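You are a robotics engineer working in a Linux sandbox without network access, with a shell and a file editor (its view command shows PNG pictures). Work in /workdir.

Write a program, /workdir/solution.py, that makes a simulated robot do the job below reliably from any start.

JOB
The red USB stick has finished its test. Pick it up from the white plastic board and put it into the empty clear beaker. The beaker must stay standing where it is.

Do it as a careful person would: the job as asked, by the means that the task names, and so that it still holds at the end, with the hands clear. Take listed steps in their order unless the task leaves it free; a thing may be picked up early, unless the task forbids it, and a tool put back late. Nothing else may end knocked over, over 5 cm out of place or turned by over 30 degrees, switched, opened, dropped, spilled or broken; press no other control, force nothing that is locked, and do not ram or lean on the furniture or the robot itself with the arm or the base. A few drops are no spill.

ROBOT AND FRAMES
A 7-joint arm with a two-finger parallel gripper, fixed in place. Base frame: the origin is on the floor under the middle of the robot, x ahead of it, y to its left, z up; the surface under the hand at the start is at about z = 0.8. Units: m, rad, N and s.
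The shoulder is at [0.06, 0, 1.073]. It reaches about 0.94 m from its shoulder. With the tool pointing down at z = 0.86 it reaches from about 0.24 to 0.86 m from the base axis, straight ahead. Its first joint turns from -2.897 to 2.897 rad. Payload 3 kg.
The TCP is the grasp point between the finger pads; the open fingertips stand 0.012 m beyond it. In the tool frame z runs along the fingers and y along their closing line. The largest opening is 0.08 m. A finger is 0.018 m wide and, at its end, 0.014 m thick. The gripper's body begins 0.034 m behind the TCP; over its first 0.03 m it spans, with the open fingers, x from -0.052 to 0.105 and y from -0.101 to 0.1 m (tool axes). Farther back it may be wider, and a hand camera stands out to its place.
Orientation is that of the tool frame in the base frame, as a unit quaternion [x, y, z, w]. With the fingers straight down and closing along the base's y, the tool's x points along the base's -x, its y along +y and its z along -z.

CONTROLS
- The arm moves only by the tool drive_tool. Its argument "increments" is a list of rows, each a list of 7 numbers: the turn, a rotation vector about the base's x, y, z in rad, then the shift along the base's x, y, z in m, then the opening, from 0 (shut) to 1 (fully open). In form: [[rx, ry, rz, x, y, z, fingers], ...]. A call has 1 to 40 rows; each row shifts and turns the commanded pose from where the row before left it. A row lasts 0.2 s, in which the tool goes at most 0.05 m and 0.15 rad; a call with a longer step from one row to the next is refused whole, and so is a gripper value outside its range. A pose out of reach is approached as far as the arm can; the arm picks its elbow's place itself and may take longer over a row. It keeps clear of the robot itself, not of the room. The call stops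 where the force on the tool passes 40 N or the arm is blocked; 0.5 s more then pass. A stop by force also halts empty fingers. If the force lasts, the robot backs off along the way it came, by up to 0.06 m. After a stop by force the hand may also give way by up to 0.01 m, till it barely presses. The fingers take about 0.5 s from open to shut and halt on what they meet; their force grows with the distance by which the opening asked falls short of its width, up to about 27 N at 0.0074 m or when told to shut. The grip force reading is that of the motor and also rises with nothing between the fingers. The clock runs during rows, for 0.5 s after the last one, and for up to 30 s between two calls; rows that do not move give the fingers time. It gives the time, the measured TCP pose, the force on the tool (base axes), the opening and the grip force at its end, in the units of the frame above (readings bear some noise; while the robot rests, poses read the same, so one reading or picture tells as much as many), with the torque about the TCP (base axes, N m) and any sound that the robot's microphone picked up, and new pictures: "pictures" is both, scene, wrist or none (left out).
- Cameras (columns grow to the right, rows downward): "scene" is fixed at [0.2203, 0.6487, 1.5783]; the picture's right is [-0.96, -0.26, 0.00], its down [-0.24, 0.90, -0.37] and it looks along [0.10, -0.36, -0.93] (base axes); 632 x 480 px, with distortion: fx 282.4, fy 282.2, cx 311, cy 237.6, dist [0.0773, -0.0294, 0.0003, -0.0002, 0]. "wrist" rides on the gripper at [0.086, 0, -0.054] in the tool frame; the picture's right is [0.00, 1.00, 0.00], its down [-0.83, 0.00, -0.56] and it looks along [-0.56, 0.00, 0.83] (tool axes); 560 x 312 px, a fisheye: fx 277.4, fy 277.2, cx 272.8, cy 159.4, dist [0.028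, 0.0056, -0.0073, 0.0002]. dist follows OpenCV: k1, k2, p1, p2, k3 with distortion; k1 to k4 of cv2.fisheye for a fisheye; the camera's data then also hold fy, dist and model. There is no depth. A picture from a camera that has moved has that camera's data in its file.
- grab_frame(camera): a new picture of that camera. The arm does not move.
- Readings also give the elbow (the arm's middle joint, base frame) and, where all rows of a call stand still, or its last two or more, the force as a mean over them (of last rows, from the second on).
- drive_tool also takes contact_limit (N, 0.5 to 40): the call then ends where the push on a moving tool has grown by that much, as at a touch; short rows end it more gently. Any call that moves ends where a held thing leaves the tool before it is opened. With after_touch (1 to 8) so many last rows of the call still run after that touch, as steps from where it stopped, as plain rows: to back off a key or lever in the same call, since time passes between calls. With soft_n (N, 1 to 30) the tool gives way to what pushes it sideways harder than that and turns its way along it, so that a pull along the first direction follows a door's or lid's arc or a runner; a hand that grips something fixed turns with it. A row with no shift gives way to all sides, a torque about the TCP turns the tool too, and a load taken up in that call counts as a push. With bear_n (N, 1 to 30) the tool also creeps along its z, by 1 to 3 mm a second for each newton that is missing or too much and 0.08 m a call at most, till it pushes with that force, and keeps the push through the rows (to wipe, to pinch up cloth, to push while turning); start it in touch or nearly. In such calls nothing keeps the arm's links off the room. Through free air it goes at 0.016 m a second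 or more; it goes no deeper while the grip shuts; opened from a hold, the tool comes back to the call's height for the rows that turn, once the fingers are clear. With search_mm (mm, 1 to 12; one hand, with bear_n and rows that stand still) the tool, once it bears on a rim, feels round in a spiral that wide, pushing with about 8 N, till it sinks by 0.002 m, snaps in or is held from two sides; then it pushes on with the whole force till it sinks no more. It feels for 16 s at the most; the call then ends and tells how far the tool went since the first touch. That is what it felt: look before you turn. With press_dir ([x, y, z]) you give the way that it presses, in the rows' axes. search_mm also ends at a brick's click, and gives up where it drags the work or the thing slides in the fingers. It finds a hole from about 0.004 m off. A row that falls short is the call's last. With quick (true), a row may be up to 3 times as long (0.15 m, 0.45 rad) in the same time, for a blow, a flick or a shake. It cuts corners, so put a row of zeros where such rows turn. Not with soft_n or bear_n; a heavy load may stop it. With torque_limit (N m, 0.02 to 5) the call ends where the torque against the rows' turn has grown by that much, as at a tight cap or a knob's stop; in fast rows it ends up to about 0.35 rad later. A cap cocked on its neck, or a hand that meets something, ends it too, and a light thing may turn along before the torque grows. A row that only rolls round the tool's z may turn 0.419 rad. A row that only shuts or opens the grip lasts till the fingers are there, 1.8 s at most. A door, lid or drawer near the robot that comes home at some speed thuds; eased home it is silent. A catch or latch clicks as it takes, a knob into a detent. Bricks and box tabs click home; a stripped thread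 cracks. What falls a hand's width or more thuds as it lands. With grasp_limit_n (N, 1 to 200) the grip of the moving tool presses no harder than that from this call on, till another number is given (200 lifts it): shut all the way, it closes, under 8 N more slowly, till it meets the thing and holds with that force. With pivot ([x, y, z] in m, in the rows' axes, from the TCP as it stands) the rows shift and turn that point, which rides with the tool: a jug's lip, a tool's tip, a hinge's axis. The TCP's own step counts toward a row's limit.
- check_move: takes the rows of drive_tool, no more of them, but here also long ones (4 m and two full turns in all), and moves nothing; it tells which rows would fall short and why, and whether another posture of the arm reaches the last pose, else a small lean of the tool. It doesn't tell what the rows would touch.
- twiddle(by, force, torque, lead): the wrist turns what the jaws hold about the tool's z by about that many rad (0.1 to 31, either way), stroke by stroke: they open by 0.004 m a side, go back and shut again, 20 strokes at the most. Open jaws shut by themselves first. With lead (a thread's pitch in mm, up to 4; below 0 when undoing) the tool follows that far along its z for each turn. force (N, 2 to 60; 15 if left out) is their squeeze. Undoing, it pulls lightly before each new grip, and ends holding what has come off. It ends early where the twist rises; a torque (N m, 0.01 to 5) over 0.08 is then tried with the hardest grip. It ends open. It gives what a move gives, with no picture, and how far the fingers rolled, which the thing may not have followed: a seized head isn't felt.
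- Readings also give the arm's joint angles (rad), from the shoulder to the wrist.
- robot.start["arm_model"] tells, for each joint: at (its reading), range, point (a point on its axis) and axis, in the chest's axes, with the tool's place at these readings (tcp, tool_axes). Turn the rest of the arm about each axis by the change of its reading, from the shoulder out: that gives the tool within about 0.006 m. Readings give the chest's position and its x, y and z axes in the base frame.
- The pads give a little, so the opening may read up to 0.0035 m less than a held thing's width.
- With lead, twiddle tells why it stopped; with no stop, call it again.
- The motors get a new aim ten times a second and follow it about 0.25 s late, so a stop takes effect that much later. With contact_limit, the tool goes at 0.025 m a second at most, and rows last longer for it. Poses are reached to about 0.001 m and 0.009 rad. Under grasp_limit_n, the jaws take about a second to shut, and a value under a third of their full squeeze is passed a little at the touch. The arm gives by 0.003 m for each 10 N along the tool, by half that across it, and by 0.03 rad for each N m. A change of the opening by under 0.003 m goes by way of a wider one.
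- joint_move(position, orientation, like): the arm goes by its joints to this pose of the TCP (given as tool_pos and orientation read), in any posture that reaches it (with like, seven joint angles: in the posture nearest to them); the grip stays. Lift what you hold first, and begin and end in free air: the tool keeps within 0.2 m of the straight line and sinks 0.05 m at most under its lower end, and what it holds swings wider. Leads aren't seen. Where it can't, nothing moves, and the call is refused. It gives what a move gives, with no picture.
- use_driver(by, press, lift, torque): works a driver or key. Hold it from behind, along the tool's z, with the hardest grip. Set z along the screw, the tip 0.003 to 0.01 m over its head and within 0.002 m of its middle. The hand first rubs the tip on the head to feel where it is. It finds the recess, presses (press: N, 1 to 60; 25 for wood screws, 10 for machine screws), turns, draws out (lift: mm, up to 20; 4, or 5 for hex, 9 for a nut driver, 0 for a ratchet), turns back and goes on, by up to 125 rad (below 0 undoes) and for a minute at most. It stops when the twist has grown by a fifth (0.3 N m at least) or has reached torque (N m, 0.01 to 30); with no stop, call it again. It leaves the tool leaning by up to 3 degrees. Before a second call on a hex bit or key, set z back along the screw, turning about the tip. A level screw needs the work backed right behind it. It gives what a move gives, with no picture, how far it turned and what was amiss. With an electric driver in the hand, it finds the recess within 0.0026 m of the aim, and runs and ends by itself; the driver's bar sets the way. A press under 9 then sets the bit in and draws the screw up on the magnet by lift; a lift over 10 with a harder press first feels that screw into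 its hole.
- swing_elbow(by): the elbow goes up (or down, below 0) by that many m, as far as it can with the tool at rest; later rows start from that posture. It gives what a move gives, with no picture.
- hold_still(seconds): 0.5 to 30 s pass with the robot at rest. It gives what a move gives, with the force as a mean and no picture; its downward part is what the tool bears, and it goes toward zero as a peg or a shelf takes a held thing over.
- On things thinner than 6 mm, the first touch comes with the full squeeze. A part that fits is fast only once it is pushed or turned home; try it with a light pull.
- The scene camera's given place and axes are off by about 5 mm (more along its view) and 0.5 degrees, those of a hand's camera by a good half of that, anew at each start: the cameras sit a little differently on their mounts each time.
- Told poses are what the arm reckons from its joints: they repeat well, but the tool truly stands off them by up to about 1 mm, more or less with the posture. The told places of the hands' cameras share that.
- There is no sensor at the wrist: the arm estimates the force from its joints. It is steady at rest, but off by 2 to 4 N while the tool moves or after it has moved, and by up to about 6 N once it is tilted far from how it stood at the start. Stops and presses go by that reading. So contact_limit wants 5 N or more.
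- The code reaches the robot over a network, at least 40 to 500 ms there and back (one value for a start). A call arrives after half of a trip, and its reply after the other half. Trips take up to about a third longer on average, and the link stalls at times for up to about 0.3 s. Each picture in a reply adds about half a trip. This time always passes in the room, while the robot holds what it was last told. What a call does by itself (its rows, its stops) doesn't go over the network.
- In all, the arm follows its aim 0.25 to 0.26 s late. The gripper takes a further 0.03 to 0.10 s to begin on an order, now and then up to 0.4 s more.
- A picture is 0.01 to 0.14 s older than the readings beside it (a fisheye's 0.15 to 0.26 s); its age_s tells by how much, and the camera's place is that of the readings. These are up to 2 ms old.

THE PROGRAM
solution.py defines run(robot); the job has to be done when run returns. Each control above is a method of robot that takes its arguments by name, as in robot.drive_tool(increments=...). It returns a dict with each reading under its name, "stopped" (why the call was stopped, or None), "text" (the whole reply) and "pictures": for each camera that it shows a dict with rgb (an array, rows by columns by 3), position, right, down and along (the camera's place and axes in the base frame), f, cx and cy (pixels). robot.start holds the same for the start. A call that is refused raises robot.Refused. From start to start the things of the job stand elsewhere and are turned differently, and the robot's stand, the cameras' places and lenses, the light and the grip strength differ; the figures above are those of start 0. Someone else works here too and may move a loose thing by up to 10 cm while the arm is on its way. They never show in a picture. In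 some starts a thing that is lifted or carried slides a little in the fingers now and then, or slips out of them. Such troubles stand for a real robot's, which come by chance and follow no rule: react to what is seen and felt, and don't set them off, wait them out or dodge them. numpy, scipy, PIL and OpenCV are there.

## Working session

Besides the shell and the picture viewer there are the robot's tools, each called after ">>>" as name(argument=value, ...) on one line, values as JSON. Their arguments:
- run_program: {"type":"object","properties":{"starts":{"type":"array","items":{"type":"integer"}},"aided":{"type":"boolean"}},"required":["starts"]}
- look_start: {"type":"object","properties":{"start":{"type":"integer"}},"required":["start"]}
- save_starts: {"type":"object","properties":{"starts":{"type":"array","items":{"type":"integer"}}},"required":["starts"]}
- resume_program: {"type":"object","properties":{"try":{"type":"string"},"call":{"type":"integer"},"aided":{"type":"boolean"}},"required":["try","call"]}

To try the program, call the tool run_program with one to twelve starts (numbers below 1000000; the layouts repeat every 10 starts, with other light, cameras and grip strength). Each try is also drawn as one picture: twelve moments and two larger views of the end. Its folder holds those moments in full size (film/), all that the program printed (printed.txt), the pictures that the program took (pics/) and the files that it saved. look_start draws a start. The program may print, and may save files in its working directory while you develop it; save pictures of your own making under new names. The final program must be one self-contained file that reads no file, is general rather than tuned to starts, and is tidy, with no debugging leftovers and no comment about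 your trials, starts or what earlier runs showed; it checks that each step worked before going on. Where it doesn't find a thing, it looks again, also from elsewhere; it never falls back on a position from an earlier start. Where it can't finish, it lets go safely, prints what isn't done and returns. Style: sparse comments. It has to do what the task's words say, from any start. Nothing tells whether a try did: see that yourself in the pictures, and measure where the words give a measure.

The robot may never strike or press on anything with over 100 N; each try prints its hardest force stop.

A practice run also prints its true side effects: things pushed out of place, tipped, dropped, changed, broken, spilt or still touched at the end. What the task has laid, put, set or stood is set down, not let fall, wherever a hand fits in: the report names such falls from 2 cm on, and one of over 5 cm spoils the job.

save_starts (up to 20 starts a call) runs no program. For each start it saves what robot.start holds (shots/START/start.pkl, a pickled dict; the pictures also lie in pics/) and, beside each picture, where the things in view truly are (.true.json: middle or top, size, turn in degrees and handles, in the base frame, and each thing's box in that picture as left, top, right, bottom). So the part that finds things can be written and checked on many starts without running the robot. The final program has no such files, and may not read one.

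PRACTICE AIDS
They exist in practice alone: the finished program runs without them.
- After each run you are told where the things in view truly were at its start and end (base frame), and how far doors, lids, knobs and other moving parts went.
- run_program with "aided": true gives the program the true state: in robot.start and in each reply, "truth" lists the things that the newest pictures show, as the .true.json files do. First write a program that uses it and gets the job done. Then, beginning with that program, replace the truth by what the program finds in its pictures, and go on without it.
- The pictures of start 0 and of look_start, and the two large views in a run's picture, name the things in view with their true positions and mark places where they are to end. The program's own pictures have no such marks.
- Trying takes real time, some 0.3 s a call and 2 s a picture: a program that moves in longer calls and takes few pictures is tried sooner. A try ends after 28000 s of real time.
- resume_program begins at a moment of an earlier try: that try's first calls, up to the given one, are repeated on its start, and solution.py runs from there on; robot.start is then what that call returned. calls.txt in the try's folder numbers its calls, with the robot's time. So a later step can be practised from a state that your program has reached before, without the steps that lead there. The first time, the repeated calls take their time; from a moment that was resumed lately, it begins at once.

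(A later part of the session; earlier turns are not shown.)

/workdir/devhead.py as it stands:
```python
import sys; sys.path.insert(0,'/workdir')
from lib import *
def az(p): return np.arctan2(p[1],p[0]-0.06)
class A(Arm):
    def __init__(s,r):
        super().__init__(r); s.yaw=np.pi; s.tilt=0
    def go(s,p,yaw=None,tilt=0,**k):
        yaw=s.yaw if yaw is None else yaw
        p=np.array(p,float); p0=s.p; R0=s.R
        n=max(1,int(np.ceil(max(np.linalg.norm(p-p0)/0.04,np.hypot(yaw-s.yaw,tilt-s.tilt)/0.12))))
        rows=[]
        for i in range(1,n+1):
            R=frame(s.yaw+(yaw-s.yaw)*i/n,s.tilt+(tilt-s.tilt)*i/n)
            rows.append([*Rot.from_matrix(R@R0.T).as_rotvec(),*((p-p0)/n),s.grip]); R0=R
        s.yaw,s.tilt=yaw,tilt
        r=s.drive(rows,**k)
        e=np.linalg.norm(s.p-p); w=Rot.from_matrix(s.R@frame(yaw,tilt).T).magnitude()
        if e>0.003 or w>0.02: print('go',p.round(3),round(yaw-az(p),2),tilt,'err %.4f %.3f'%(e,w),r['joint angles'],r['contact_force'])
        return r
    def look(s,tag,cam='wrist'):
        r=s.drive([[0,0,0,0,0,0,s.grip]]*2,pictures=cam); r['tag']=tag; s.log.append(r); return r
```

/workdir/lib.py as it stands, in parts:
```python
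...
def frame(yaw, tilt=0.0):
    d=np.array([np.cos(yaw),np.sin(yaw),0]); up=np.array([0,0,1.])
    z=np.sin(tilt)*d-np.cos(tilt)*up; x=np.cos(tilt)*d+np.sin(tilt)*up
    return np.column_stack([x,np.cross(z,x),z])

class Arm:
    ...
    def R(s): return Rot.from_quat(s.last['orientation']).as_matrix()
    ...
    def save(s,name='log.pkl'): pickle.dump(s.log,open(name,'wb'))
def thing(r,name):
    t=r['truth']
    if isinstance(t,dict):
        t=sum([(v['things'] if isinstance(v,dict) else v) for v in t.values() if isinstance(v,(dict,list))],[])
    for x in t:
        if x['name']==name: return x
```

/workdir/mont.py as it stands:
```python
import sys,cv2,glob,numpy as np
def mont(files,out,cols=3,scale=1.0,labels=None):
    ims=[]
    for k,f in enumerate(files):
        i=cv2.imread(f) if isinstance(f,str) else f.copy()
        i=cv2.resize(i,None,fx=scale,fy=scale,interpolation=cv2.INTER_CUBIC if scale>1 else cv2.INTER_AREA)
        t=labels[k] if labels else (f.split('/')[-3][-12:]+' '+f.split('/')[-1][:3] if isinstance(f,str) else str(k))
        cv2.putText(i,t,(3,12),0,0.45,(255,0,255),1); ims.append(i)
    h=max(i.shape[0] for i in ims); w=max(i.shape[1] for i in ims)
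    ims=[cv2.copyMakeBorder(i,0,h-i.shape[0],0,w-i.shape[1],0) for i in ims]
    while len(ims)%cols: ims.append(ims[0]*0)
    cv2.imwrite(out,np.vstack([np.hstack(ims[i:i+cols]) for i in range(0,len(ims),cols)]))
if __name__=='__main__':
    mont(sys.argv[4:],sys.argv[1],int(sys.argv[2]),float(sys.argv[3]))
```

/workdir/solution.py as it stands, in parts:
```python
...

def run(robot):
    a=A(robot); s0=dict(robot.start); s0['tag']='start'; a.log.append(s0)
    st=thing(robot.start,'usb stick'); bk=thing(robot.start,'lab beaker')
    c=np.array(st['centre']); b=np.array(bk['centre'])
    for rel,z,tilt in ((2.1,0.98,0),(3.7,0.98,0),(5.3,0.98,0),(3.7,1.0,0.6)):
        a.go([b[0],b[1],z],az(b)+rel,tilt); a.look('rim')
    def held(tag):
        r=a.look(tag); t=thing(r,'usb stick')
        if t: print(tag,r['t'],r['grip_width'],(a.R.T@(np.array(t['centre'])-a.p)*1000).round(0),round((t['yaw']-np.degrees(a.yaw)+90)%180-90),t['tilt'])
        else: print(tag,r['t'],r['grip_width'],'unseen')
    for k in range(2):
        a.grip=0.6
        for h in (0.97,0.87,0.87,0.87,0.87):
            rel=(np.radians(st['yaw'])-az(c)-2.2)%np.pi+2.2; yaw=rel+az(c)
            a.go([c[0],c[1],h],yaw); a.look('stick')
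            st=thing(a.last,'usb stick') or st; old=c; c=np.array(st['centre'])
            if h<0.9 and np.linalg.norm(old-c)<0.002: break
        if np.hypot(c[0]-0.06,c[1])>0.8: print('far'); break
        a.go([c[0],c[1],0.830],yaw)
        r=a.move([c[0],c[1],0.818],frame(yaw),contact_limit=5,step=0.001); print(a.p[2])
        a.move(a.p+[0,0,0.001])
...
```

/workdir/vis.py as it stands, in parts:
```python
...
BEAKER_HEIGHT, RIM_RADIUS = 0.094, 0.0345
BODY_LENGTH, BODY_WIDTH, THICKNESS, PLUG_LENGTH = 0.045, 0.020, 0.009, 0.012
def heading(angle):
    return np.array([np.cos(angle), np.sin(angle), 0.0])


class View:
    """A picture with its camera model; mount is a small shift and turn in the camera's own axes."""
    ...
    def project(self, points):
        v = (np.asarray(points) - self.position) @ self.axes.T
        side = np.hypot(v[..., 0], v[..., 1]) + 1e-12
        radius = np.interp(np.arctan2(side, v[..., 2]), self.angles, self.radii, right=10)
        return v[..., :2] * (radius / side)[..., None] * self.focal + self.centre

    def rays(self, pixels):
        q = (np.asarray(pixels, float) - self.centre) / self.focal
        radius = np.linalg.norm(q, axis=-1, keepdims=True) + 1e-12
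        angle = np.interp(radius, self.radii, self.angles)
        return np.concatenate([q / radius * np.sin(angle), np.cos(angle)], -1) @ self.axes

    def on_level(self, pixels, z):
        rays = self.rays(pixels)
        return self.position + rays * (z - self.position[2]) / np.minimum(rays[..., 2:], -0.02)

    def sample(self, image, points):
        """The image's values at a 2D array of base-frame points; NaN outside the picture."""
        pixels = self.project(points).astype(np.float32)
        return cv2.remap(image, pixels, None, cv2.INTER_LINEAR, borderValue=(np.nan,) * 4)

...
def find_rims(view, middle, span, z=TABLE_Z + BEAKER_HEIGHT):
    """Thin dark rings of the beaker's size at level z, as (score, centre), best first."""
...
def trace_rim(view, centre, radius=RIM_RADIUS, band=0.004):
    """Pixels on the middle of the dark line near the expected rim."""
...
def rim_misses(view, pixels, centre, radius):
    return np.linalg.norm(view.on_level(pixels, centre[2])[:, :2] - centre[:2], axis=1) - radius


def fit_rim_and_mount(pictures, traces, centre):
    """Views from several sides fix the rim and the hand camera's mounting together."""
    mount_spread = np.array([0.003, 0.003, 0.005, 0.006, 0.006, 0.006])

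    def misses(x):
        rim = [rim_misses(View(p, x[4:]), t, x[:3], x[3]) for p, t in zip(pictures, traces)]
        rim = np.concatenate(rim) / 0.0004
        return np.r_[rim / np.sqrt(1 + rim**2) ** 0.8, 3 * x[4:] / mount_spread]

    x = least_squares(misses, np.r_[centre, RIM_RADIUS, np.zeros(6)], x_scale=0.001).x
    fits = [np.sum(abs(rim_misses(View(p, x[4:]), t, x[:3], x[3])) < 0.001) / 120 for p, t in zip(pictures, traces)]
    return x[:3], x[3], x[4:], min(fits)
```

View /workdir/v/a.png

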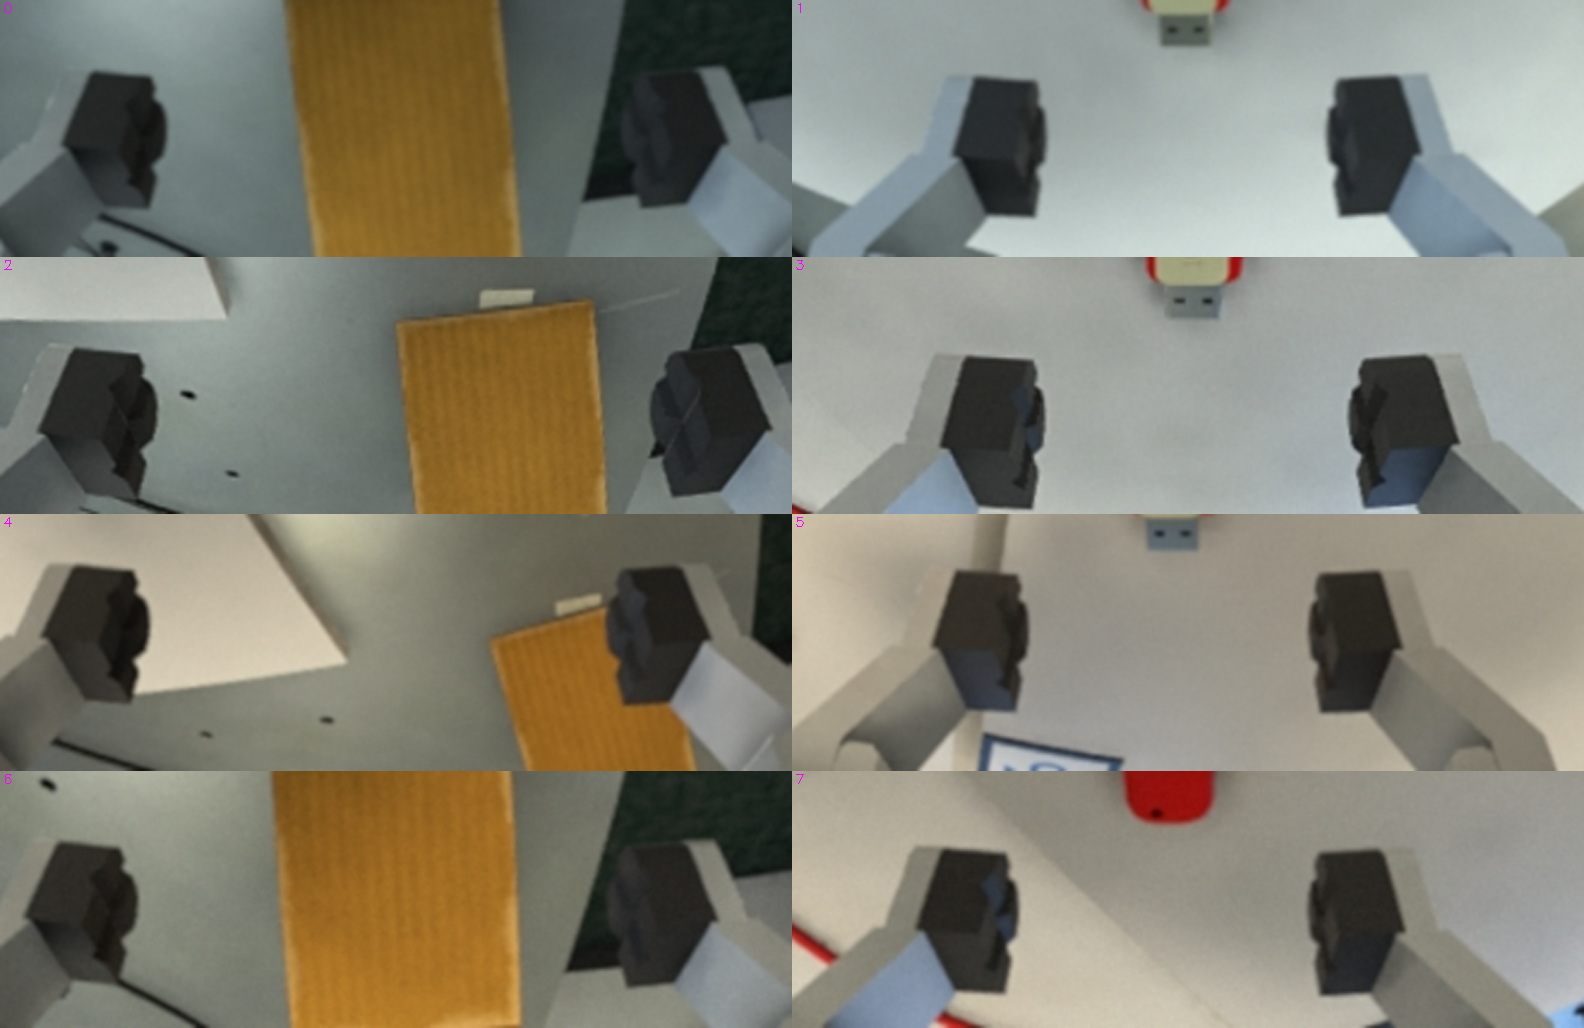

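```bash
cd /workdir; python3 - <<'EOF'
s=open('vis.py').read()
s=s[:s.index('def fit_rim_and_mount')]
s+='''def fit_rim(views, traces, centre):
    """Rim centre, radius and the least share of the ring seen; one view keeps the given height."""
    def unpack(x):
        return np.array([x[0], x[1], x[2] if len(views) > 1 else centre[2]]), x[3]

    def misses(x):
        return [rim_misses(v, t, *unpack(x)) for v, t in zip(views, traces)]

    x = least_squares(lambda x: np.concatenate(misses(x)), np.r_[centre, RIM_RADIUS],
                      loss="cauchy", f_scale=0.0006, x_scale=0.001).x
    return *unpack(x), min(np.sum(abs(m) < 0.0012) for m in misses(x)) / 120


PAD_CORNER = np.array([0.009, 0.001, 0.012])

def find_mount(picture, position, rotation, opening):
    """Corrects the hand camera's mounting by the corners of the two black finger pads."""
    view = View(picture)
    grey = view.rgb.astype(np.float32).mean(2)
    cell = 0.0001
    steps = np.arange(-130, 131) * cell
    outward, back = np.meshgrid(steps, steps)
    pattern = np.ones((65, 75), np.float32)
    pattern[25:, 25:] = 0
    corners, pixels, match = [], [], 1.0
    for side in (-1, 1):
        corner = (PAD_CORNER + [0, opening / 2, 0]) * [1, side, 1]
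        patch = position + (corner + np.dstack([0 * back, side * outward, -back])) @ rotation.T
        _, score, _, (j, i) = cv2.minMaxLoc(cv2.matchTemplate(view.sample(grey, patch), pattern, cv2.TM_CCOEFF_NORMED))
        corners.append(position + rotation @ corner)
        pixels.append(view.project(patch[i + 25, j + 25]))
        match = min(match, score)
    spread = np.array([0.003, 0.003, 0.005, 0.005, 0.005, 0.005])
    fit = least_squares(lambda m: np.r_[(View(picture, m).project(corners) - pixels).ravel() / 0.4, m / spread],
                        np.zeros(6), x_scale=0.001)
    return fit.x, match, fit.cost


def redness(rgb):
    red, green, blue = np.moveaxis(rgb.astype(np.float32), -1, 0)
    return (red - np.maximum(green, blue)) / (red + 20)


def red_blobs(view, z):
    """Red patches laid on level z: middle, long axis, length and width."""
    mask = (redness(view.rgb) > 0.35).astype(np.uint8)
    mask = cv2.morphologyEx(mask, cv2.MORPH_CLOSE, np.ones((3, 3), np.uint8))
    return mask
'''
open('vis.py','w').write(s)
EOF
cat > t4.py <<'EOF'
import pickle,glob
from vis import *
from lib import thing
for f in sorted(glob.glob('runs/00[45]*/log.pkl')):
    L=pickle.load(open(f,'rb')); bk=thing(L[0],'lab beaker'); b=np.array(bk['centre'])+0.002*heading(np.radians(bk['yaw']))
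    ms=[]
    for r in L:
        if r['tag'] in('stick',) :
            m,q,c=find_mount(r['pictures']['wrist'],np.array(r['tool_pos']),Rotation.from_quat(r['orientation']).as_matrix(),r['grip_width'])
            ms.append((q,m,c,r['grip_width'],r['tool_pos'][2]))
    print(f[-10:-8],' | '.join('%.2f %s %.0f'%(q,(m[:3]*1000).round(1),c) for q,m,c,w,z in ms))
    m=max(ms,key=lambda x:x[0])[1]
    rims=[r['pictures']['wrist'] for r in L if r['tag']=='rim']
    if len(rims)==6: rims=rims[1:5]
    out=[]
    for sel in ([0,2],[1,3]):
        V=[View(rims[i],m) for i in sel]; cs=[find_rims(v,b,0.03)[0][1] for v in V]
        T=[trace_rim(v,c) for v,c in zip(V,cs)]
        c,r,q=fit_rim(V,T,np.mean(cs,0))
        out.append('%s r %.1f %.2f'%(((c-[b[0],b[1],0.895])*1000).round(1),r*1000,q))
    print('       ',out)
EOF
python3 t4.py
```

```text
20 0.85 [-3.  -5.6 -0.8] 2 | 0.77 [-2.7  1.1  0.6] 666 | 0.94 [-3.6 -5.5 -2.8] 3
        ['[-1.2 -1.  -8.3] r 38.2 0.47', '[ 0.7 -1.7 -5.5] r 36.8 0.73']
21 0.52 [ -1.5  -7.2 -18.1] 24 | 0.65 [-0.9  1.  -8.8] 92 | 0.95 [ -1.2  -1.7 -11.9] 3
        ['[ -1.3   0.5 -10.4] r 38.3 0.73', '[ 1.  -1.5 -7.1] r 37.0 0.92']
23 0.93 [ 2.7 -3.9 -9. ] 3 | 0.94 [ 2.6 -3.8 -9.9] 4 | 0.94 [  2.3  -4.1 -10.2] 3
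        ['[ 1.2 -0.5 -8.2] r 37.4 0.62', '[ 1.4 -4.5 -2.5] r 35.6 0.83']
26 0.90 [ 0.6 -1.9 -6.5] 1 | 0.92 [-1.5 -2.6 -8. ] 2 | 0.94 [-1.5 -2.6 -8. ] 2
        ['[ -0.   -0.2 -10.8] r 38.3 0.61', '[ 1.1 -5.2 -2.2] r 35.1 0.62']
28 0.77 [ 1.5 -5.3 -6. ] 3 | 0.91 [ 0.1 -5.5 -9.1] 4 | 0.95 [ 0.1 -5.5 -8.1] 3
        ['[ 1.3 -1.4 -8.6] r 37.6 0.41', '[ 4.4 -3.6 -1.8] r 35.7 0.92']
29 0.87 [ 2.  -3.9 -5.4] 2 | 0.95 [ 2.8 -4.1 -6.7] 2 | 0.95 [ 2.6 -4.1 -7.5] 3
        ['[  1.3   0.7 -12.5] r 38.5 0.83', '[ 0.5 -2.8 -5.3] r 36.4 0.79']
25 0.77 [  0.4  -6.1 -11.7] 8 | 0.94 [ 0.8 -5.9 -9.6] 4
        ['[ -0.7   2.4 -10.8] r 37.9 0.15', '[ 0.9 -2.4 -4.7] r 36.4 0.89']
27 0.81 [  0.   -6.3 -11. ] 275 | 0.94 [-2.3 -7.3 -0.8] 3 | 0.94 [-2.3 -7.5 -0.8] 4
        ['[  0.1   0.4 -13.8] r 38.6 0.83', '[ 3.1 -2.5 -6.8] r 36.7 0.93']
33 0.94 [  3.6  -2.1 -10.3] 3 | 0.94 [  3.3  -2.3 -10.6] 4 | 0.90 [  3.   -2.8 -11.4] 4
        ['[ 1.1  0.3 -9.8] r 38.1 0.67', '[ 1.8 -3.7 -3.2] r 35.7 0.66']
36 0.94 [ 4.  -4.4 -5.6] 3 | 0.94 [ 3.7 -4.2 -5.6] 3 | 0.94 [ 3.5 -6.2 -6.8] 4
        ['[  1.4   0.9 -13. ] r 38.7 0.78', '[ 2.5 -3.4 -5.7] r 36.8 0.80']
38 0.75 [ 0.2 -3.6 -6.9] 2 | 0.94 [ 0.3 -3.6 -7.1] 2
        ['[  0.6  -1.8 -10.8] r 38.1 0.72', '[ 3.6 -4.2 -2.8] r 35.2 0.72']
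39 0.94 [ -2.1  -6.6 -14.5] 7 | 0.94 [ -2.5  -6.7 -14.3] 7 | 0.94 [ -1.9  -6.4 -14.4] 7
        ['[  0.4  -1.4 -11. ] r 38.1 0.63', '[-0.9 -4.6 -4.5] r 35.9 0.85']
```

```bash
cd /workdir; python3 - <<'EOF'
s=open('vis.py').read()
s=s[:s.index('def redness')]
s+='''def body_points(length=BODY_LENGTH, width=BODY_WIDTH, thick=THICKNESS, corner=0.006, edge=0.0025):
    """Surface points of the stick's rounded red body."""
    points = []
    for turn in np.radians(np.arange(5, 360, 10)):
        out = heading(turn)
        for slope in np.radians([-80, -50, -20, 20, 50, 80]):
            core = np.sign(out + [0, 0, slope]) * [length / 2 - corner, width / 2 - corner, thick / 2 - edge]
            points.append(core + out * (corner - edge + edge * np.cos(slope)) + [0, 0, edge * np.sin(slope)])
    return np.array(points)


BODY = body_points()
COMPASS = np.array([heading(a)[:2] for a in np.arange(24) * np.pi / 12]).T


def redness(rgb):
    red, green, blue = np.moveaxis(rgb.astype(np.float32), -1, 0)
    return (red - np.maximum(green, blue)) / (red + 20)


def red_outlines(view):
    """Convex outlines, in pixels, of the red (not orange) patches in a picture."""
    red = redness(view.rgb)
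    count, labels, boxes, _ = cv2.connectedComponentsWithStats((red > 0.3).astype(np.uint8))
    outlines = []
    for label in np.flatnonzero(boxes[1:, 4] >= 10) + 1:
        left, top, width, height = boxes[label, :4]
        left, top = max(left - 2, 0), max(top - 2, 0)
        window = np.s_[top:top + height + 4, left:left + width + 4]
        own = labels[window] == label
        level = np.percentile(red[window][own], 80)
        r, g, b = np.median(view.rgb[window][own & (red[window] >= level)], axis=0)
        if level < 0.5 or g - b > 0.15 * (r - b):
            continue
        near = cv2.dilate(own.astype(np.uint8), np.ones((3, 3), np.uint8))
        fine = cv2.resize(red[window] * near, None, fx=4, fy=4) > level / 2
        hull = cv2.convexHull(cv2.findNonZero(fine.astype(np.uint8)))[:, 0]
        outlines.append((hull + 0.5) / 4 - 0.5 + [left, top])
    return outlines


def fit_body(view, outline, centre, axes, spread, body=BODY):
    """Shifts and turns the body (spread: how freely, in its own axes) till its outline is the seen one."""
    extent = (outline @ COMPASS).max(0)

    def pose(x):
        return centre + axes @ (x[:3] * spread[:3]), axes @ Rotation.from_rotvec(x[3:] * spread[3:]).as_matrix()

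    def misses(x):
        middle, turned = pose(x)
        return np.r_[(view.project(middle + body @ turned.T) @ COMPASS).max(0) - extent, x]

    fit = least_squares(misses, np.zeros(6), max_nfev=25)
    return *pose(fit.x), np.sqrt(np.mean(fit.fun[:24] ** 2))


def lying_axes(yaw):
    return Rotation.from_rotvec([0, 0, yaw]).as_matrix()
'''
open('vis.py','w').write(s)
open('solution.py','w').write(open('devhead.py').read()+'''
def run(robot):
    a=A(robot); s0=dict(robot.start); s0['tag']='start'; a.log.append(s0)
    st=thing(robot.start,'usb stick'); bk=thing(robot.start,'lab beaker')
    c=np.array(st['centre']); b=np.array(bk['centre'])
    t=az(c); q=Rot.from_matrix(frame(t+np.pi)).as_quat()
    r=robot.joint_move(position=[c[0],c[1],1.05],orientation=q.tolist(),like=[t,0.2,0,1.9,0,1.1,0]); a.last=r; a.yaw=t+np.pi
    print(r['t'],r['joint angles'],r['tool_pos'])
    for rel,z,tilt,g,off in ((3.14,1.05,0,1,0.04),(2.0,0.95,0,0.6,-0.04),(3.14,0.96,0,0.5,0.05),(4.4,0.95,0,0.4,0.0),(5.6,0.95,0,0.6,-0.05),(6.2,0.95,0.8,0.6,0.0),(6.0,1.0,0.6,1,0.05),(5.0,0.95,0.5,0.6,-0.03),(4.0,0.95,-0.2,0.6,0)):
        a.grip=g; y=az(c)+rel
        a.go(np.array([c[0],c[1],z])+off*np.array([-np.sin(y),np.cos(y),0]),y,tilt); a.look('cal')
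    a.save()
''')
EOF
```

```text
(no output)
```

>>> run_program(starts=[42,44,47,52], aided=true)

```text
start 42: the program crashed; ended at 0 s after 1 calls; force stops 0; side effects: none; picture: runs/007_start42/film.png
truly, at the start (base frame, m): usb stick middle [0.233, 0.625, 0.817], turned -167.0 degrees; lab beaker middle [0.017, 0.519, 0.847], turned 53.0 degrees
truly, at the end (base frame, m): usb stick middle [0.233, 0.625, 0.817], turned -167.0 degrees; lab beaker middle [0.017, 0.519, 0.847], turned 53.0 degrees
Traceback (most recent call last):
  File "solution.py", line 28, in run
    r=robot.joint_move(position=[c[0],c[1],1.05],orientation=q.tolist(),like=[t,0.2,0,1.9,0,1.1,0]); a.last=r; a.yaw=t+np.pi
Refused: it found no way there; nothing moved

start 44: the program crashed; ended at 0 s after 1 calls; force stops 0; side effects: none; picture: runs/007_start44/film.png
truly, at the start (base frame, m): usb stick middle [0.316, 0.675, 0.817], turned 60.0 degrees; lab beaker middle [0.13, 0.479, 0.847], turned 0.0 degrees
truly, at the end (base frame, m): usb stick middle [0.316, 0.675, 0.817], turned 60.0 degrees; lab beaker middle [0.13, 0.479, 0.847], turned 0.0 degrees
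Traceback (most recent call last):
  File "solution.py", line 28, in run
    r=robot.joint_move(position=[c[0],c[1],1.05],orientation=q.tolist(),like=[t,0.2,0,1.9,0,1.1,0]); a.last=r; a.yaw=t+np.pi
Refused: it found no way there; nothing moved

start 47: the program ran to its end; ended at 32 s after 19 calls; force stops 0; side effects: none; picture: runs/007_start47/film.png
truly, at the start (base frame, m): usb stick middle [0.226, 0.671, 0.817], turned -155.0 degrees; lab beaker middle [-0.01, 0.502, 0.847], turned 1.0 degrees; red test lead middle [0.29, 0.425, 0.803]; camera target plate middle [0.374, 0.68, 0.813], turned 44.0 degrees; white plastic board middle [0.181, 0.682, 0.806], turned 45.0 degrees; crimp pin middle [0.098, 0.332, 0.803], turned -157.0 degrees
truly, at the end (base frame, m): usb stick middle [0.226, 0.671, 0.817], turned -155.0 degrees; lab beaker middle [-0.01, 0.502, 0.847], turned 1.0 degrees; white plastic board middle [0.181, 0.682, 0.806], turned 45.0 degrees; camera target plate middle [0.374, 0.68, 0.813], turned 44.0 degrees; pendant reverse key middle [0.349, 0.83, 0.826], slid to -0.0 (shut 0.0, open 0.002); pendant stop key middle [0.339, 0.854, 0.826], slid to -0.0 (shut 0.0, open 0.002); pendant minus key middle [0.296, 0.875, 0.826], slid to -0.0 (shut 0.0, open 0.002); pendant run key middle [0.321, 0.869, 0.826], slid to -0.0 (shut 0.0, open 0.002); pendant power key middle [0.364, 0.848, 0.826], slid to -0.0 (shut 0.0, open 0.002); emergency stop button middle [0.278, 0.906, 0.852], slid to 0.0 (shut 0.0, open 0.005); control pendant middle [0.312, 0.877, 0.82], turned 50.0 degrees; pendant plus key middle [0.312, 0.893, 0.826], slid to -0.0 (shut 0.0, open 0.002); red test lead middle [0.29, 0.425, 0.803]; dowel pin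 middle [0.561, 0.725, 0.829], turned 45.0 degrees; crimp pin middle [0.098, 0.332, 0.803], turned -157.0 degrees; pin stand middle [0.598, 0.725, 0.809], turned 45.0 degrees
truly, parts that move: pendant reverse key slides from 0 (shut) to 2 (open) mm: -0 at the start, -0 to -0 on the way, -0 at the end; pendant stop key slides from 0 (shut) to 2 (open) mm: -0 at the start, -0 to -0 on the way, -0 at the end; pendant minus key slides from 0 (shut) to 2 (open) mm: -0 at the start, -0 to -0 on the way, -0 at the end; emergency stop button slides from 0 (shut) to 5 (open) mm: 0 at the start, 0 to 0 on the way, 0 at the end; pendant run key slides from 0 (shut) to 2 (open) mm: -0 at the start, -0 to -0 on the way, -0 at the end; pendant power key slides from 0 (shut) to 2 (open) mm: -0 at the start, -0 to -0 on the way, -0 at the end; pendant plus key slides from 0 (shut) to 2 (open) mm: -0 at the start, -0 to -0 on the way, -0 at the end
2.3 [1.328, 0.468, 0.0, 1.47, 0.002, 1.208, 0.002] [0.2259, 0.6715, 1.05]

start 52: the program ran to its end; ended at 33 s after 19 calls; force stops 0; side effects: none; picture: runs/007_start52/film.png
truly, at the start (base frame, m): usb stick middle [0.233, 0.625, 0.817], turned -167.0 degrees; lab beaker middle [0.017, 0.519, 0.847], turned 53.0 degrees; white plastic board middle [0.287, 0.647, 0.806], turned 45.0 degrees; red test lead middle [0.396, 0.39, 0.803]; crimp pin middle [0.204, 0.297, 0.803], turned -157.0 degrees
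truly, at the end (base frame, m): usb stick middle [0.233, 0.625, 0.817], turned -167.0 degrees; lab beaker middle [0.017, 0.519, 0.847], turned 53.0 degrees; white plastic board middle [0.287, 0.647, 0.806], turned 45.0 degrees; camera target plate middle [0.48, 0.645, 0.813], turned 44.0 degrees; pendant minus key middle [0.402, 0.839, 0.826], slid to -0.0 (shut 0.0, open 0.002); emergency stop button middle [0.384, 0.871, 0.852], slid to 0.0 (shut 0.0, open 0.005); pendant reverse key middle [0.455, 0.794, 0.826], slid to -0.0 (shut 0.0, open 0.002); pendant run key middle [0.427, 0.833, 0.826], slid to -0.0 (shut 0.0, open 0.002); pendant stop key middle [0.445, 0.818, 0.826], slid to -0.0 (shut 0.0, open 0.002); control pendant middle [0.418, 0.841, 0.82], turned 50.0 degrees; red test lead middle [0.396, 0.39, 0.803]; pendant plus key middle [0.418, 0.857, 0.826], slid to -0.0 (shut 0.0, open 0.002); pendant power key middle [0.47, 0.813, 0.826], slid to -0.0 (shut 0.0, open 0.002); folded cardboard strip middle [-0.129, 0.636, 0.852], turned 48.0 degrees; button wire middle [0.019, 0.99, 0.804]
truly, parts that move: emergency stop button slides from 0 (shut) to 5 (open) mm: 0 at the start, 0 to 0 on the way, 0 at the end; pendant minus key slides from 0 (shut) to 2 (open) mm: -0 at the start, -0 to -0 on the way, -0 at the end; pendant reverse key slides from 0 (shut) to 2 (open) mm: -0 at the start, -0 to -0 on the way, -0 at the end; pendant run key slides from 0 (shut) to 2 (open) mm: -0 at the start, -0 to -0 on the way, -0 at the end; pendant stop key slides from 0 (shut) to 2 (open) mm: -0 at the start, -0 to -0 on the way, -0 at the end; pendant plus key slides from 0 (shut) to 2 (open) mm: -0 at the start, -0 to -0 on the way, -0 at the end; pendant power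 key slides from 0 (shut) to 2 (open) mm: -0 at the start, -0 to -0 on the way, -0 at the end
2.4 [1.274, 0.325, 0.03, 1.688, -0.01, 1.134, 0.007] [0.2332, 0.6249, 1.0495]
```

```bash
cd /workdir; python3 - <<'EOF'
import pickle
from vis import *
def tri(obs):
    A=np.zeros((3,3)); b=np.zeros(3)
    for s,uv in obs:
        v=View(pickle.load(open(f'shots/{s}/start.pkl','rb'))['pictures']['scene']); d=v.rays(np.array(uv)); M=np.eye(3)-np.outer(d,d); A+=M; b+=M@v.position
    return np.linalg.solve(A,b)
print(tri([(0,(465,229)),(1,(997-632,158)),(2,(1716-1264,399)),(4,(755-632,748-480)),(9,(228,886-480))]))
v=View(pickle.load(open(f'shots/9/start.pkl','rb'))['pictures']['scene'])
for uv in ((207,120),(220,95)):
    d=v.rays(np.array(uv)); print(v.position+d*(0.12-v.position[1])/d[1])
EOF
python3 mont.py v/a.png 4 0.7 shots/42/pics/000_scene.png shots/44/pics/000_scene.png shots/48/pics/000_scene.png shots/49/pics/000_scene.png
```

```text
[-0.16614348  0.16696397  0.73840685]
[-0.13461222  0.12        1.50707793]
[-0.10038634  0.12        1.55373665]
```

View /workdir/v/a.png

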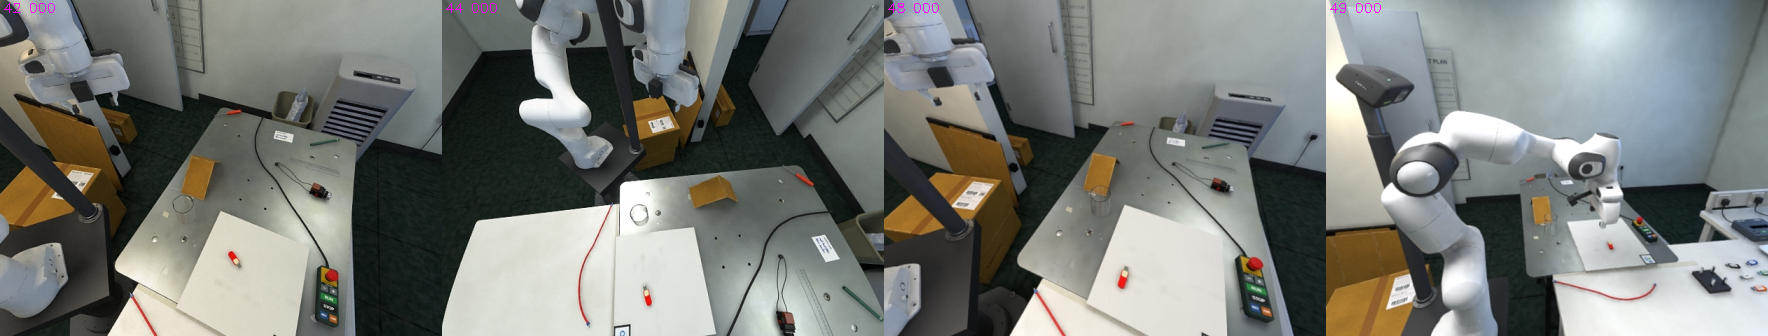

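```bash
cd /workdir; python3 - <<'EOF'
import pickle,numpy as np
for s in (42,44,48,58,4):
    d=pickle.load(open(f'shots/{s}/start.pkl','rb')); m=d['arm_model']
    print(s,np.round(np.array(m['point'])[[2,3,4,6]]+[0,0,1.073],3).tolist(),np.round(m['axis'][4],2))
EOF
python3 mont.py v/a.png 2 1.1 shots/44/pics/000_scene.png runs/005_start42/film/03*.png
```

```text
42 [[-0.147, -0.153, 1.256], [-0.163, -0.083, 1.296], [-0.173, 0.289, 1.423], [-0.162, 0.376, 1.316]] [0.12 0.98 0.17]
44 [[-0.131, -0.15, 1.275], [-0.146, -0.079, 1.314], [-0.15, 0.299, 1.423], [-0.139, 0.386, 1.316]] [0.12 0.99 0.11]
48 [[0.001, -0.16, 1.339], [-0.037, -0.094, 1.371], [-0.183, 0.269, 1.405], [-0.21, 0.353, 1.298]] [-0.3   0.95 -0.11]
58 [[0.014, -0.157, 1.343], [-0.028, -0.093, 1.373], [-0.187, 0.266, 1.36], [-0.216, 0.349, 1.254]] [-0.32  0.92 -0.23]
4 [[0.046, -0.032, 1.387], [0.016, 0.045, 1.394], [-0.127, 0.41, 1.376], [-0.158, 0.493, 1.269]] [-0.34  0.91 -0.25]
```

View /workdir/v/a.png

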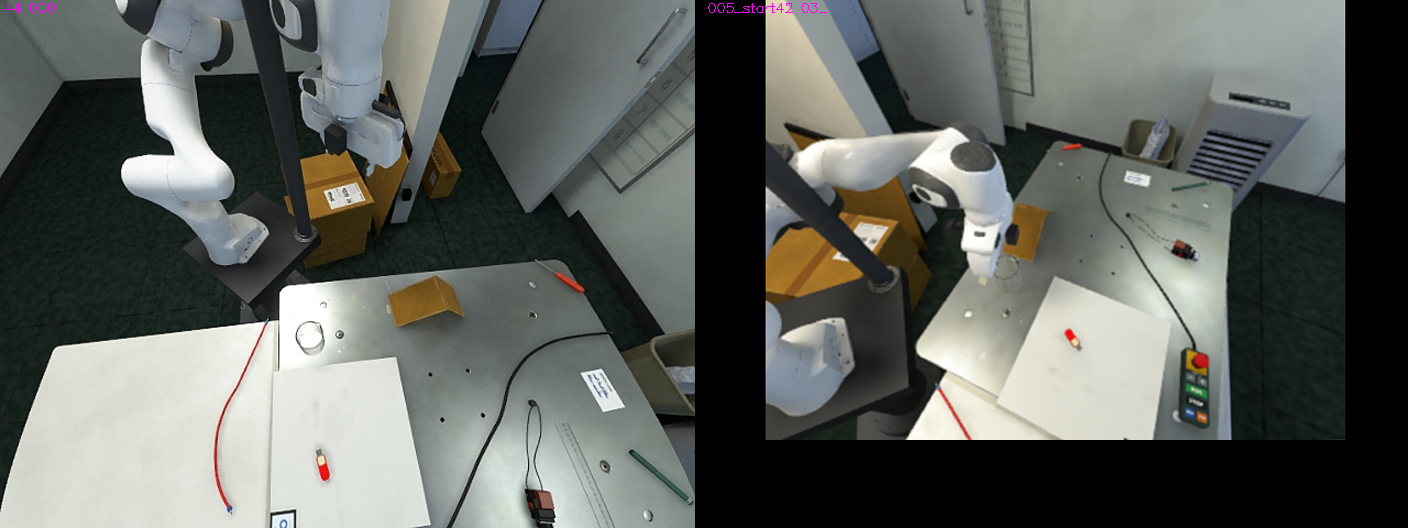

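```bash
cd /workdir; python3 - <<'EOF'
import pickle
from vis import *
from mont import mont
ims=[];lab=[]
for s in (9,19,44,48,58,42,49,11,59):
    d=pickle.load(open(f'shots/{s}/start.pkl','rb')); v=View(d['pictures']['scene']); im=v.rgb[...,::-1].copy()
    for z in np.arange(0.74,1.7,0.1):
        u=v.project([-0.166,0.167,z])
        if abs(u).max()<1000: cv2.circle(im,tuple(u.astype(int)),3,(0,0,255),-1)
    P=np.array(d['arm_model']['point'])+[0,0,1.073]
    for t in np.linspace(0,1,8):
        u=v.project(P[3]*t+P[4]*(1-t))
        if abs(u).max()<1000: cv2.circle(im,tuple(u.astype(int)),3,(0,255,0),-1)
    ims.append(im); lab.append(str(s))
mont(ims,'v/a.png',3,0.8,lab)
EOF
```

```text
(no output)
```

View /workdir/v/a.png

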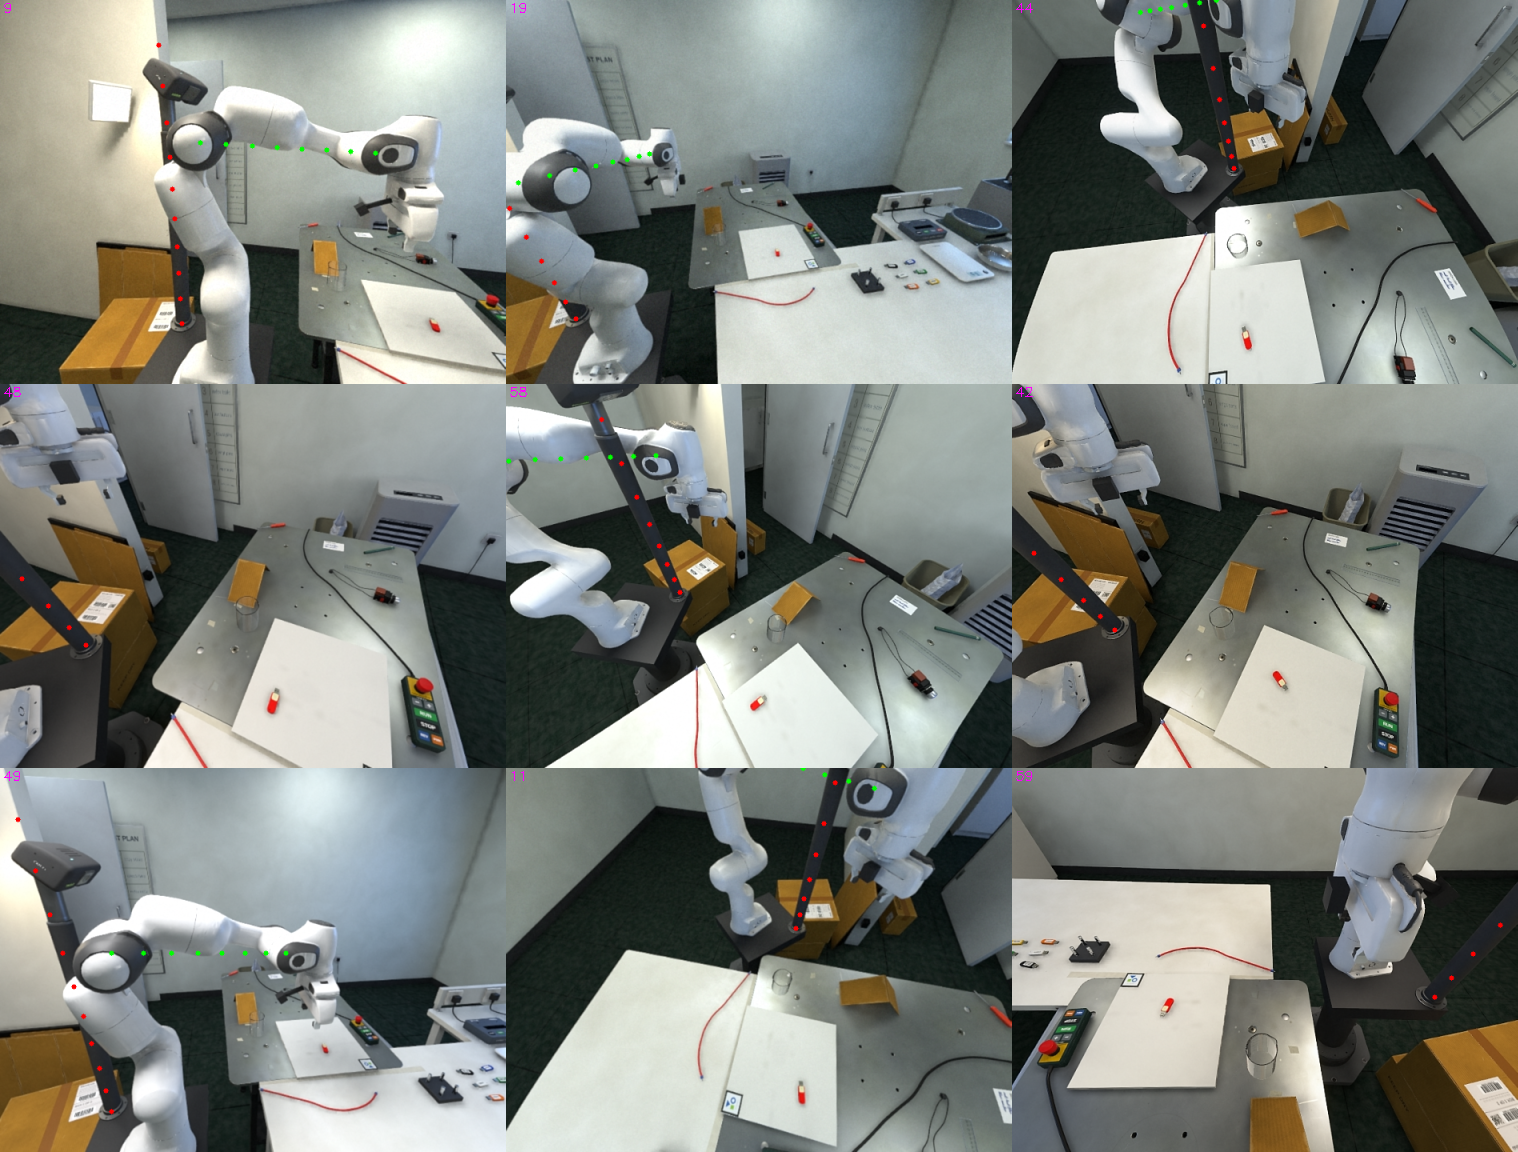

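```bash
cd /workdir; python3 - <<'EOF'
import pickle
from vis import *
def V(s): return View(pickle.load(open(f'shots/{s}/start.pkl','rb'))['pictures']['scene'])
def tri(obs):
    A=np.zeros((3,3)); b=np.zeros(3)
    for s,uv in obs:
        v=V(s); d=v.rays(np.array(uv)); M=np.eye(3)-np.outer(d,d); A+=M; b+=M@v.position
    return np.linalg.solve(A,b)
print('pillar foot',V(1).on_level(np.array([440,180.]),0).round(2),V(4).on_level(np.array([845-632,730-480.]),0).round(2),V(44).on_level(np.array([364,200.]),0).round(2))
print('wall foot',V(8).on_level(np.array([631,250.]),0).round(2), V(7).on_level(np.array([100,100.]),0).round(2), V(7).on_level(np.array([60,65.]),0).round(2))
d=V(9).rays(np.array([138,126.])); p=V(9).position
for x in (-0.5,-0.7,-0.9): print('lamp ray',(p+d*(x-p[0])/d[0]).round(2))
EOF
cat > solution.py <<'EOF'
import sys; sys.path.insert(0,'/workdir')
from lib import *
def az(p): return np.arctan2(p[1],p[0]-0.06)
def fk(start,q):
    m=start['arm_model']; p=np.array(m['tcp']); R=Rot.from_quat(start['orientation'])
    for i in range(6,-1,-1):
        T=Rot.from_rotvec(np.array(m['axis'][i])*(q[i]-m['at'][i])); p=m['point'][i]+T.apply(p-m['point'][i]); R=T*R
    return p+start['chest position'],R.as_quat()
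def run(robot):
    S=robot.start
    def jm(q):
        p,o=fk(S,q)
        try:
            r=robot.joint_move(position=p.tolist(),orientation=o.tolist(),like=[float(x) for x in q]); print('ok',r['t'],np.round(r['joint angles'],1),np.round(r['tool_pos'],2),r['stopped']); return True
        except robot.Refused as e: print('refused',np.round(p,2),e); return False
    t=1.3
    home=[t,-0.1,0,2.0,0,1.2,0]
    if jm(home): return
    q=np.array(S['joint angles']); a=az(S['tool_pos'])+0.4
    q[0]+=0.4; jm(q)
    jm([a,-0.5,0,0.95,0,1.3,0])
    jm([t,-0.5,0,0.95,0,1.3,0])
    jm([t,-0.8,0,2.1,0,1.5,0])
    jm(home)
EOF
```

```text
pillar foot [-0.97  0.16  0.  ] [-0.83  0.19 -0.  ] [-1.02  0.22  0.  ]
wall foot [-1.77 -0.47  0.  ] [-2.42 -1.23 -0.  ] [-3.11 -1.86  0.  ]
lamp ray [-0.5   0.36  1.53]
lamp ray [-0.7   0.59  1.55]
lamp ray [-0.9   0.83  1.58]
```

>>> run_program(starts=[42,48,58,11])

```text
start 42: the program ran to its end; ended at 15 s after 6 calls; force stops 0; side effects: none; picture: runs/008_start42/film.png
truly, at the start (base frame, m): usb stick middle [0.233, 0.625, 0.817], turned -167.0 degrees; lab beaker middle [0.017, 0.519, 0.847], turned 53.0 degrees
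truly, at the end (base frame, m): usb stick middle [0.233, 0.625, 0.817], turned -167.0 degrees; lab beaker middle [0.017, 0.519, 0.847], turned 53.0 degrees; white plastic board middle [0.287, 0.647, 0.806], turned 45.0 degrees; crimp pin middle [0.204, 0.297, 0.803], turned -157.0 degrees; red test lead middle [0.396, 0.39, 0.803]
refused [0.2  0.52 1.15] it found no way there; nothing moved
ok 2.8 [ 1.  -1.   0.9  2.   0.7  1.7  1.4] [-0.29  0.26  1.22] None
ok 6.2 [ 2.4 -0.5  0.   0.9  0.1  1.3 -0. ] [-0.13  0.14  1.82] None
ok 9.9 [ 1.3 -0.5 -0.   0.9  0.   1.3 -0. ] [0.12 0.22 1.82] None
ok 12.9 [ 1.3 -0.8  0.   2.1  0.   1.5 -0. ] [0.15 0.32 1.37] None
ok 15.1 [ 1.2 -0.1  0.1  2.   0.   1.2 -0. ] [0.2  0.52 1.15] None

start 48: the program ran to its end; ended at 13 s after 6 calls; force stops 0; side effects: none; picture: runs/008_start48/film.png
truly, at the start (base frame, m): usb stick middle [0.237, 0.636, 0.817], turned -46.0 degrees; lab beaker middle [-0.003, 0.664, 0.847], turned 140.0 degrees
truly, at the end (base frame, m): usb stick middle [0.237, 0.636, 0.817], turned -46.0 degrees; lab beaker middle [-0.003, 0.664, 0.847], turned 140.0 degrees; crimp pin middle [0.169, 0.403, 0.803], turned -157.0 degrees; red test lead middle [0.361, 0.496, 0.803]; white plastic board middle [0.251, 0.753, 0.806], turned 45.0 degrees
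refused [0.2  0.52 1.15] it found no way there; nothing moved
refused [-0.33  0.22  1.2 ] it found no way there; nothing moved
ok 4.9 [ 2.6 -0.5  0.   0.9  0.1  1.3 -0. ] [-0.14  0.12  1.82] None
ok 7.8 [ 1.3 -0.5  0.   0.9  0.   1.3  0. ] [0.12 0.22 1.82] None
ok 10.5 [ 1.3 -0.8  0.   2.1  0.   1.5 -0. ] [0.15 0.32 1.37] None
ok 12.5 [ 1.2 -0.1  0.1  2.   0.   1.2 -0. ] [0.2  0.52 1.15] None

start 58: the program ran to its end; ended at 13 s after 6 calls; force stops 0; side effects: none; picture: runs/008_start58/film.png
truly, at the start (base frame, m): usb stick middle [0.237, 0.636, 0.817], turned -46.0 degrees; lab beaker middle [-0.003, 0.664, 0.847], turned 140.0 degrees
truly, at the end (base frame, m): usb stick middle [0.237, 0.636, 0.817], turned -46.0 degrees; lab beaker middle [-0.003, 0.664, 0.847], turned 140.0 degrees; crimp pin middle [0.169, 0.403, 0.803], turned -157.0 degrees; red test lead middle [0.361, 0.496, 0.803]; white plastic board middle [0.251, 0.753, 0.806], turned 45.0 degrees
refused [0.2  0.52 1.15] it found no way there; nothing moved
ok 1.5 [ 1.7 -0.6  0.8  2.2  0.4  1.3  1.9] [-0.33  0.21  1.15] None
ok 5.0 [ 2.6 -0.5  0.   1.   0.1  1.3 -0. ] [-0.14  0.11  1.82] None
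ok 7.9 [ 1.3 -0.5  0.   1.   0.   1.3 -0. ] [0.12 0.22 1.82] None
ok 10.6 [ 1.3 -0.8  0.   2.1  0.   1.5 -0. ] [0.15 0.32 1.37] None
ok 12.5 [ 1.2 -0.1  0.1  2.   0.   1.2 -0. ] [0.2  0.52 1.15] None

start 11: the program ran to its end; ended at 3 s after 1 calls; force stops 0; side effects: none; picture: runs/008_start11/film.png
truly, at the start (base frame, m): usb stick middle [0.289, 0.735, 0.817], turned 54.0 degrees; lab beaker middle [0.136, 0.419, 0.847], turned 149.0 degrees; folded cardboard strip middle [-0.129, 0.636, 0.852], turned 47.0 degrees
truly, at the end (base frame, m): usb stick middle [0.289, 0.735, 0.817], turned 54.0 degrees; lab beaker middle [0.136, 0.419, 0.847], turned 149.0 degrees; white plastic board middle [0.287, 0.647, 0.806], turned 45.0 degrees; crimp pin middle [0.204, 0.297, 0.803], turned -157.0 degrees; red test lead middle [0.396, 0.39, 0.803]
ok 3.4 [ 1.4 -0.1 -0.1  2.  -0.   1.2  0. ] [0.2  0.52 1.15] None
```

```bash
cd /workdir; cat > t5.py <<'EOF'
import pickle,glob
import vis
from vis import *
from lib import thing
for f in sorted(glob.glob('runs/007*/log.pkl')):
    L=pickle.load(open(f,'rb')); st=thing(L[0],'usb stick'); yaw=np.radians(st['yaw']); c=np.array(st['centre'])-0.006*heading(yaw)
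    obs=[]
    for r in L[1:]:
        v=View(r['pictures']['wrist']); o=min(red_outlines(v),key=lambda o:np.linalg.norm(o.mean(0)-v.project(c)))
        obs.append((r,(o@COMPASS).max(0)))
    def res(x):
        B=body_points(x[10],x[11],0.009,x[12],x[13])@lying_axes(x[9]).T+x[6:9]
        return np.concatenate([(View(r['pictures']['wrist'],x[:6]).project(B)@COMPASS).max(0)-e-x[14] for r,e in obs]+[x[:6]/0.005*0.5])
    F=least_squares(res,np.r_[np.zeros(6),c,yaw,0.045,0.02,0.006,0.0025,0],x_scale=np.r_[[0.001]*9,0.01,[0.001]*4,1]); x=F.x
    print(f[-10:-8],'mount',(x[:6]*1000).round(1),'pos',((x[6:9]-c)*1000).round(1),'shape',(x[10:14]*1000).round(1),'px',x[14].round(2),'rms',F.fun.std().round(2))
    for r,e in obs:
        p=np.array(r['tool_pos']); R=Rotation.from_quat(r['orientation']).as_matrix(); w=r['grip_width']; pic=r['pictures']['wrist']
        m,q,cost=find_mount(pic,p,R,w)
        out=[]
        for side in (-1,1):
            corner=(PAD_CORNER+[0,w/2,0])*[1,side,1]
            px=View(pic,m).project(p+R@corner); v=View(pic,x[:6]); d=R.T@v.rays(px); o=R.T@(v.position-p); P=o+d*(0.009-o[0])/d[0]
            out+=[abs(P[1])-w/2,P[2]]
        print('   ',w,round(q,2),round(cost,1),(np.array(out)*1000).round(1))
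EOF
python3 t5.py
```

```text
47 mount [-2.9 -2.2  1.4 15.2  0.2 -2.6] pos [-11.5  -5.6  -1.6] shape [50.1 26.1  9.5  3.7] px 3.62 rms 1.2
    0.08 0.91 1.4 [-0.8 11.5 -1.8 11.5]
    0.048 0.79 214.5 [ 0.4 13.   3.4 18.3]
    0.04 0.89 2.4 [-0.  11.7 -0.7 11.8]
    0.032 0.95 2.8 [-1.2 11.7  0.5 11.7]
    0.048 0.94 2.6 [-1.5 10.8 -0.4 10.8]
    0.048 0.94 2.6 [-1.1 10.6 -0.7 10.7]
    0.08 0.91 2.1 [-1.9 10.6 -1.5 10.8]
    0.048 0.94 2.2 [-1.2 11.6 -0.2 11.6]
    0.048 0.81 2.0 [-0.9 12.2 -0.4 11.9]
52 mount [ 0.8  2.5 -1.6  1.5 -7.4  0.1] pos [-12.3  -2.7   0.4] shape [45.  21.   6.   2.9] px 0.81 rms 0.56
    0.08 0.72 5.2 [-2.7  9.7 -0.9 10.8]
    0.048 0.94 2.1 [-1.  10.  -1.  10.1]
    0.04 0.95 2.5 [-1.9  9.8  0.1  9.9]
    0.032 0.83 4.0 [-1.6  8.8 -0.6  8.8]
    0.048 0.94 2.6 [-1.5  8.6 -1.9  8.5]
    0.048 0.94 3.0 [-0.5  9.3 -2.2  9.5]
    0.08 0.87 1.7 [-1.   8.8 -3.2  8.9]
    0.048 0.94 2.7 [-1.8  8.1 -1.3  8.2]
    0.048 0.94 2.5 [-2.6  8.9 -0.4  8.9]
```

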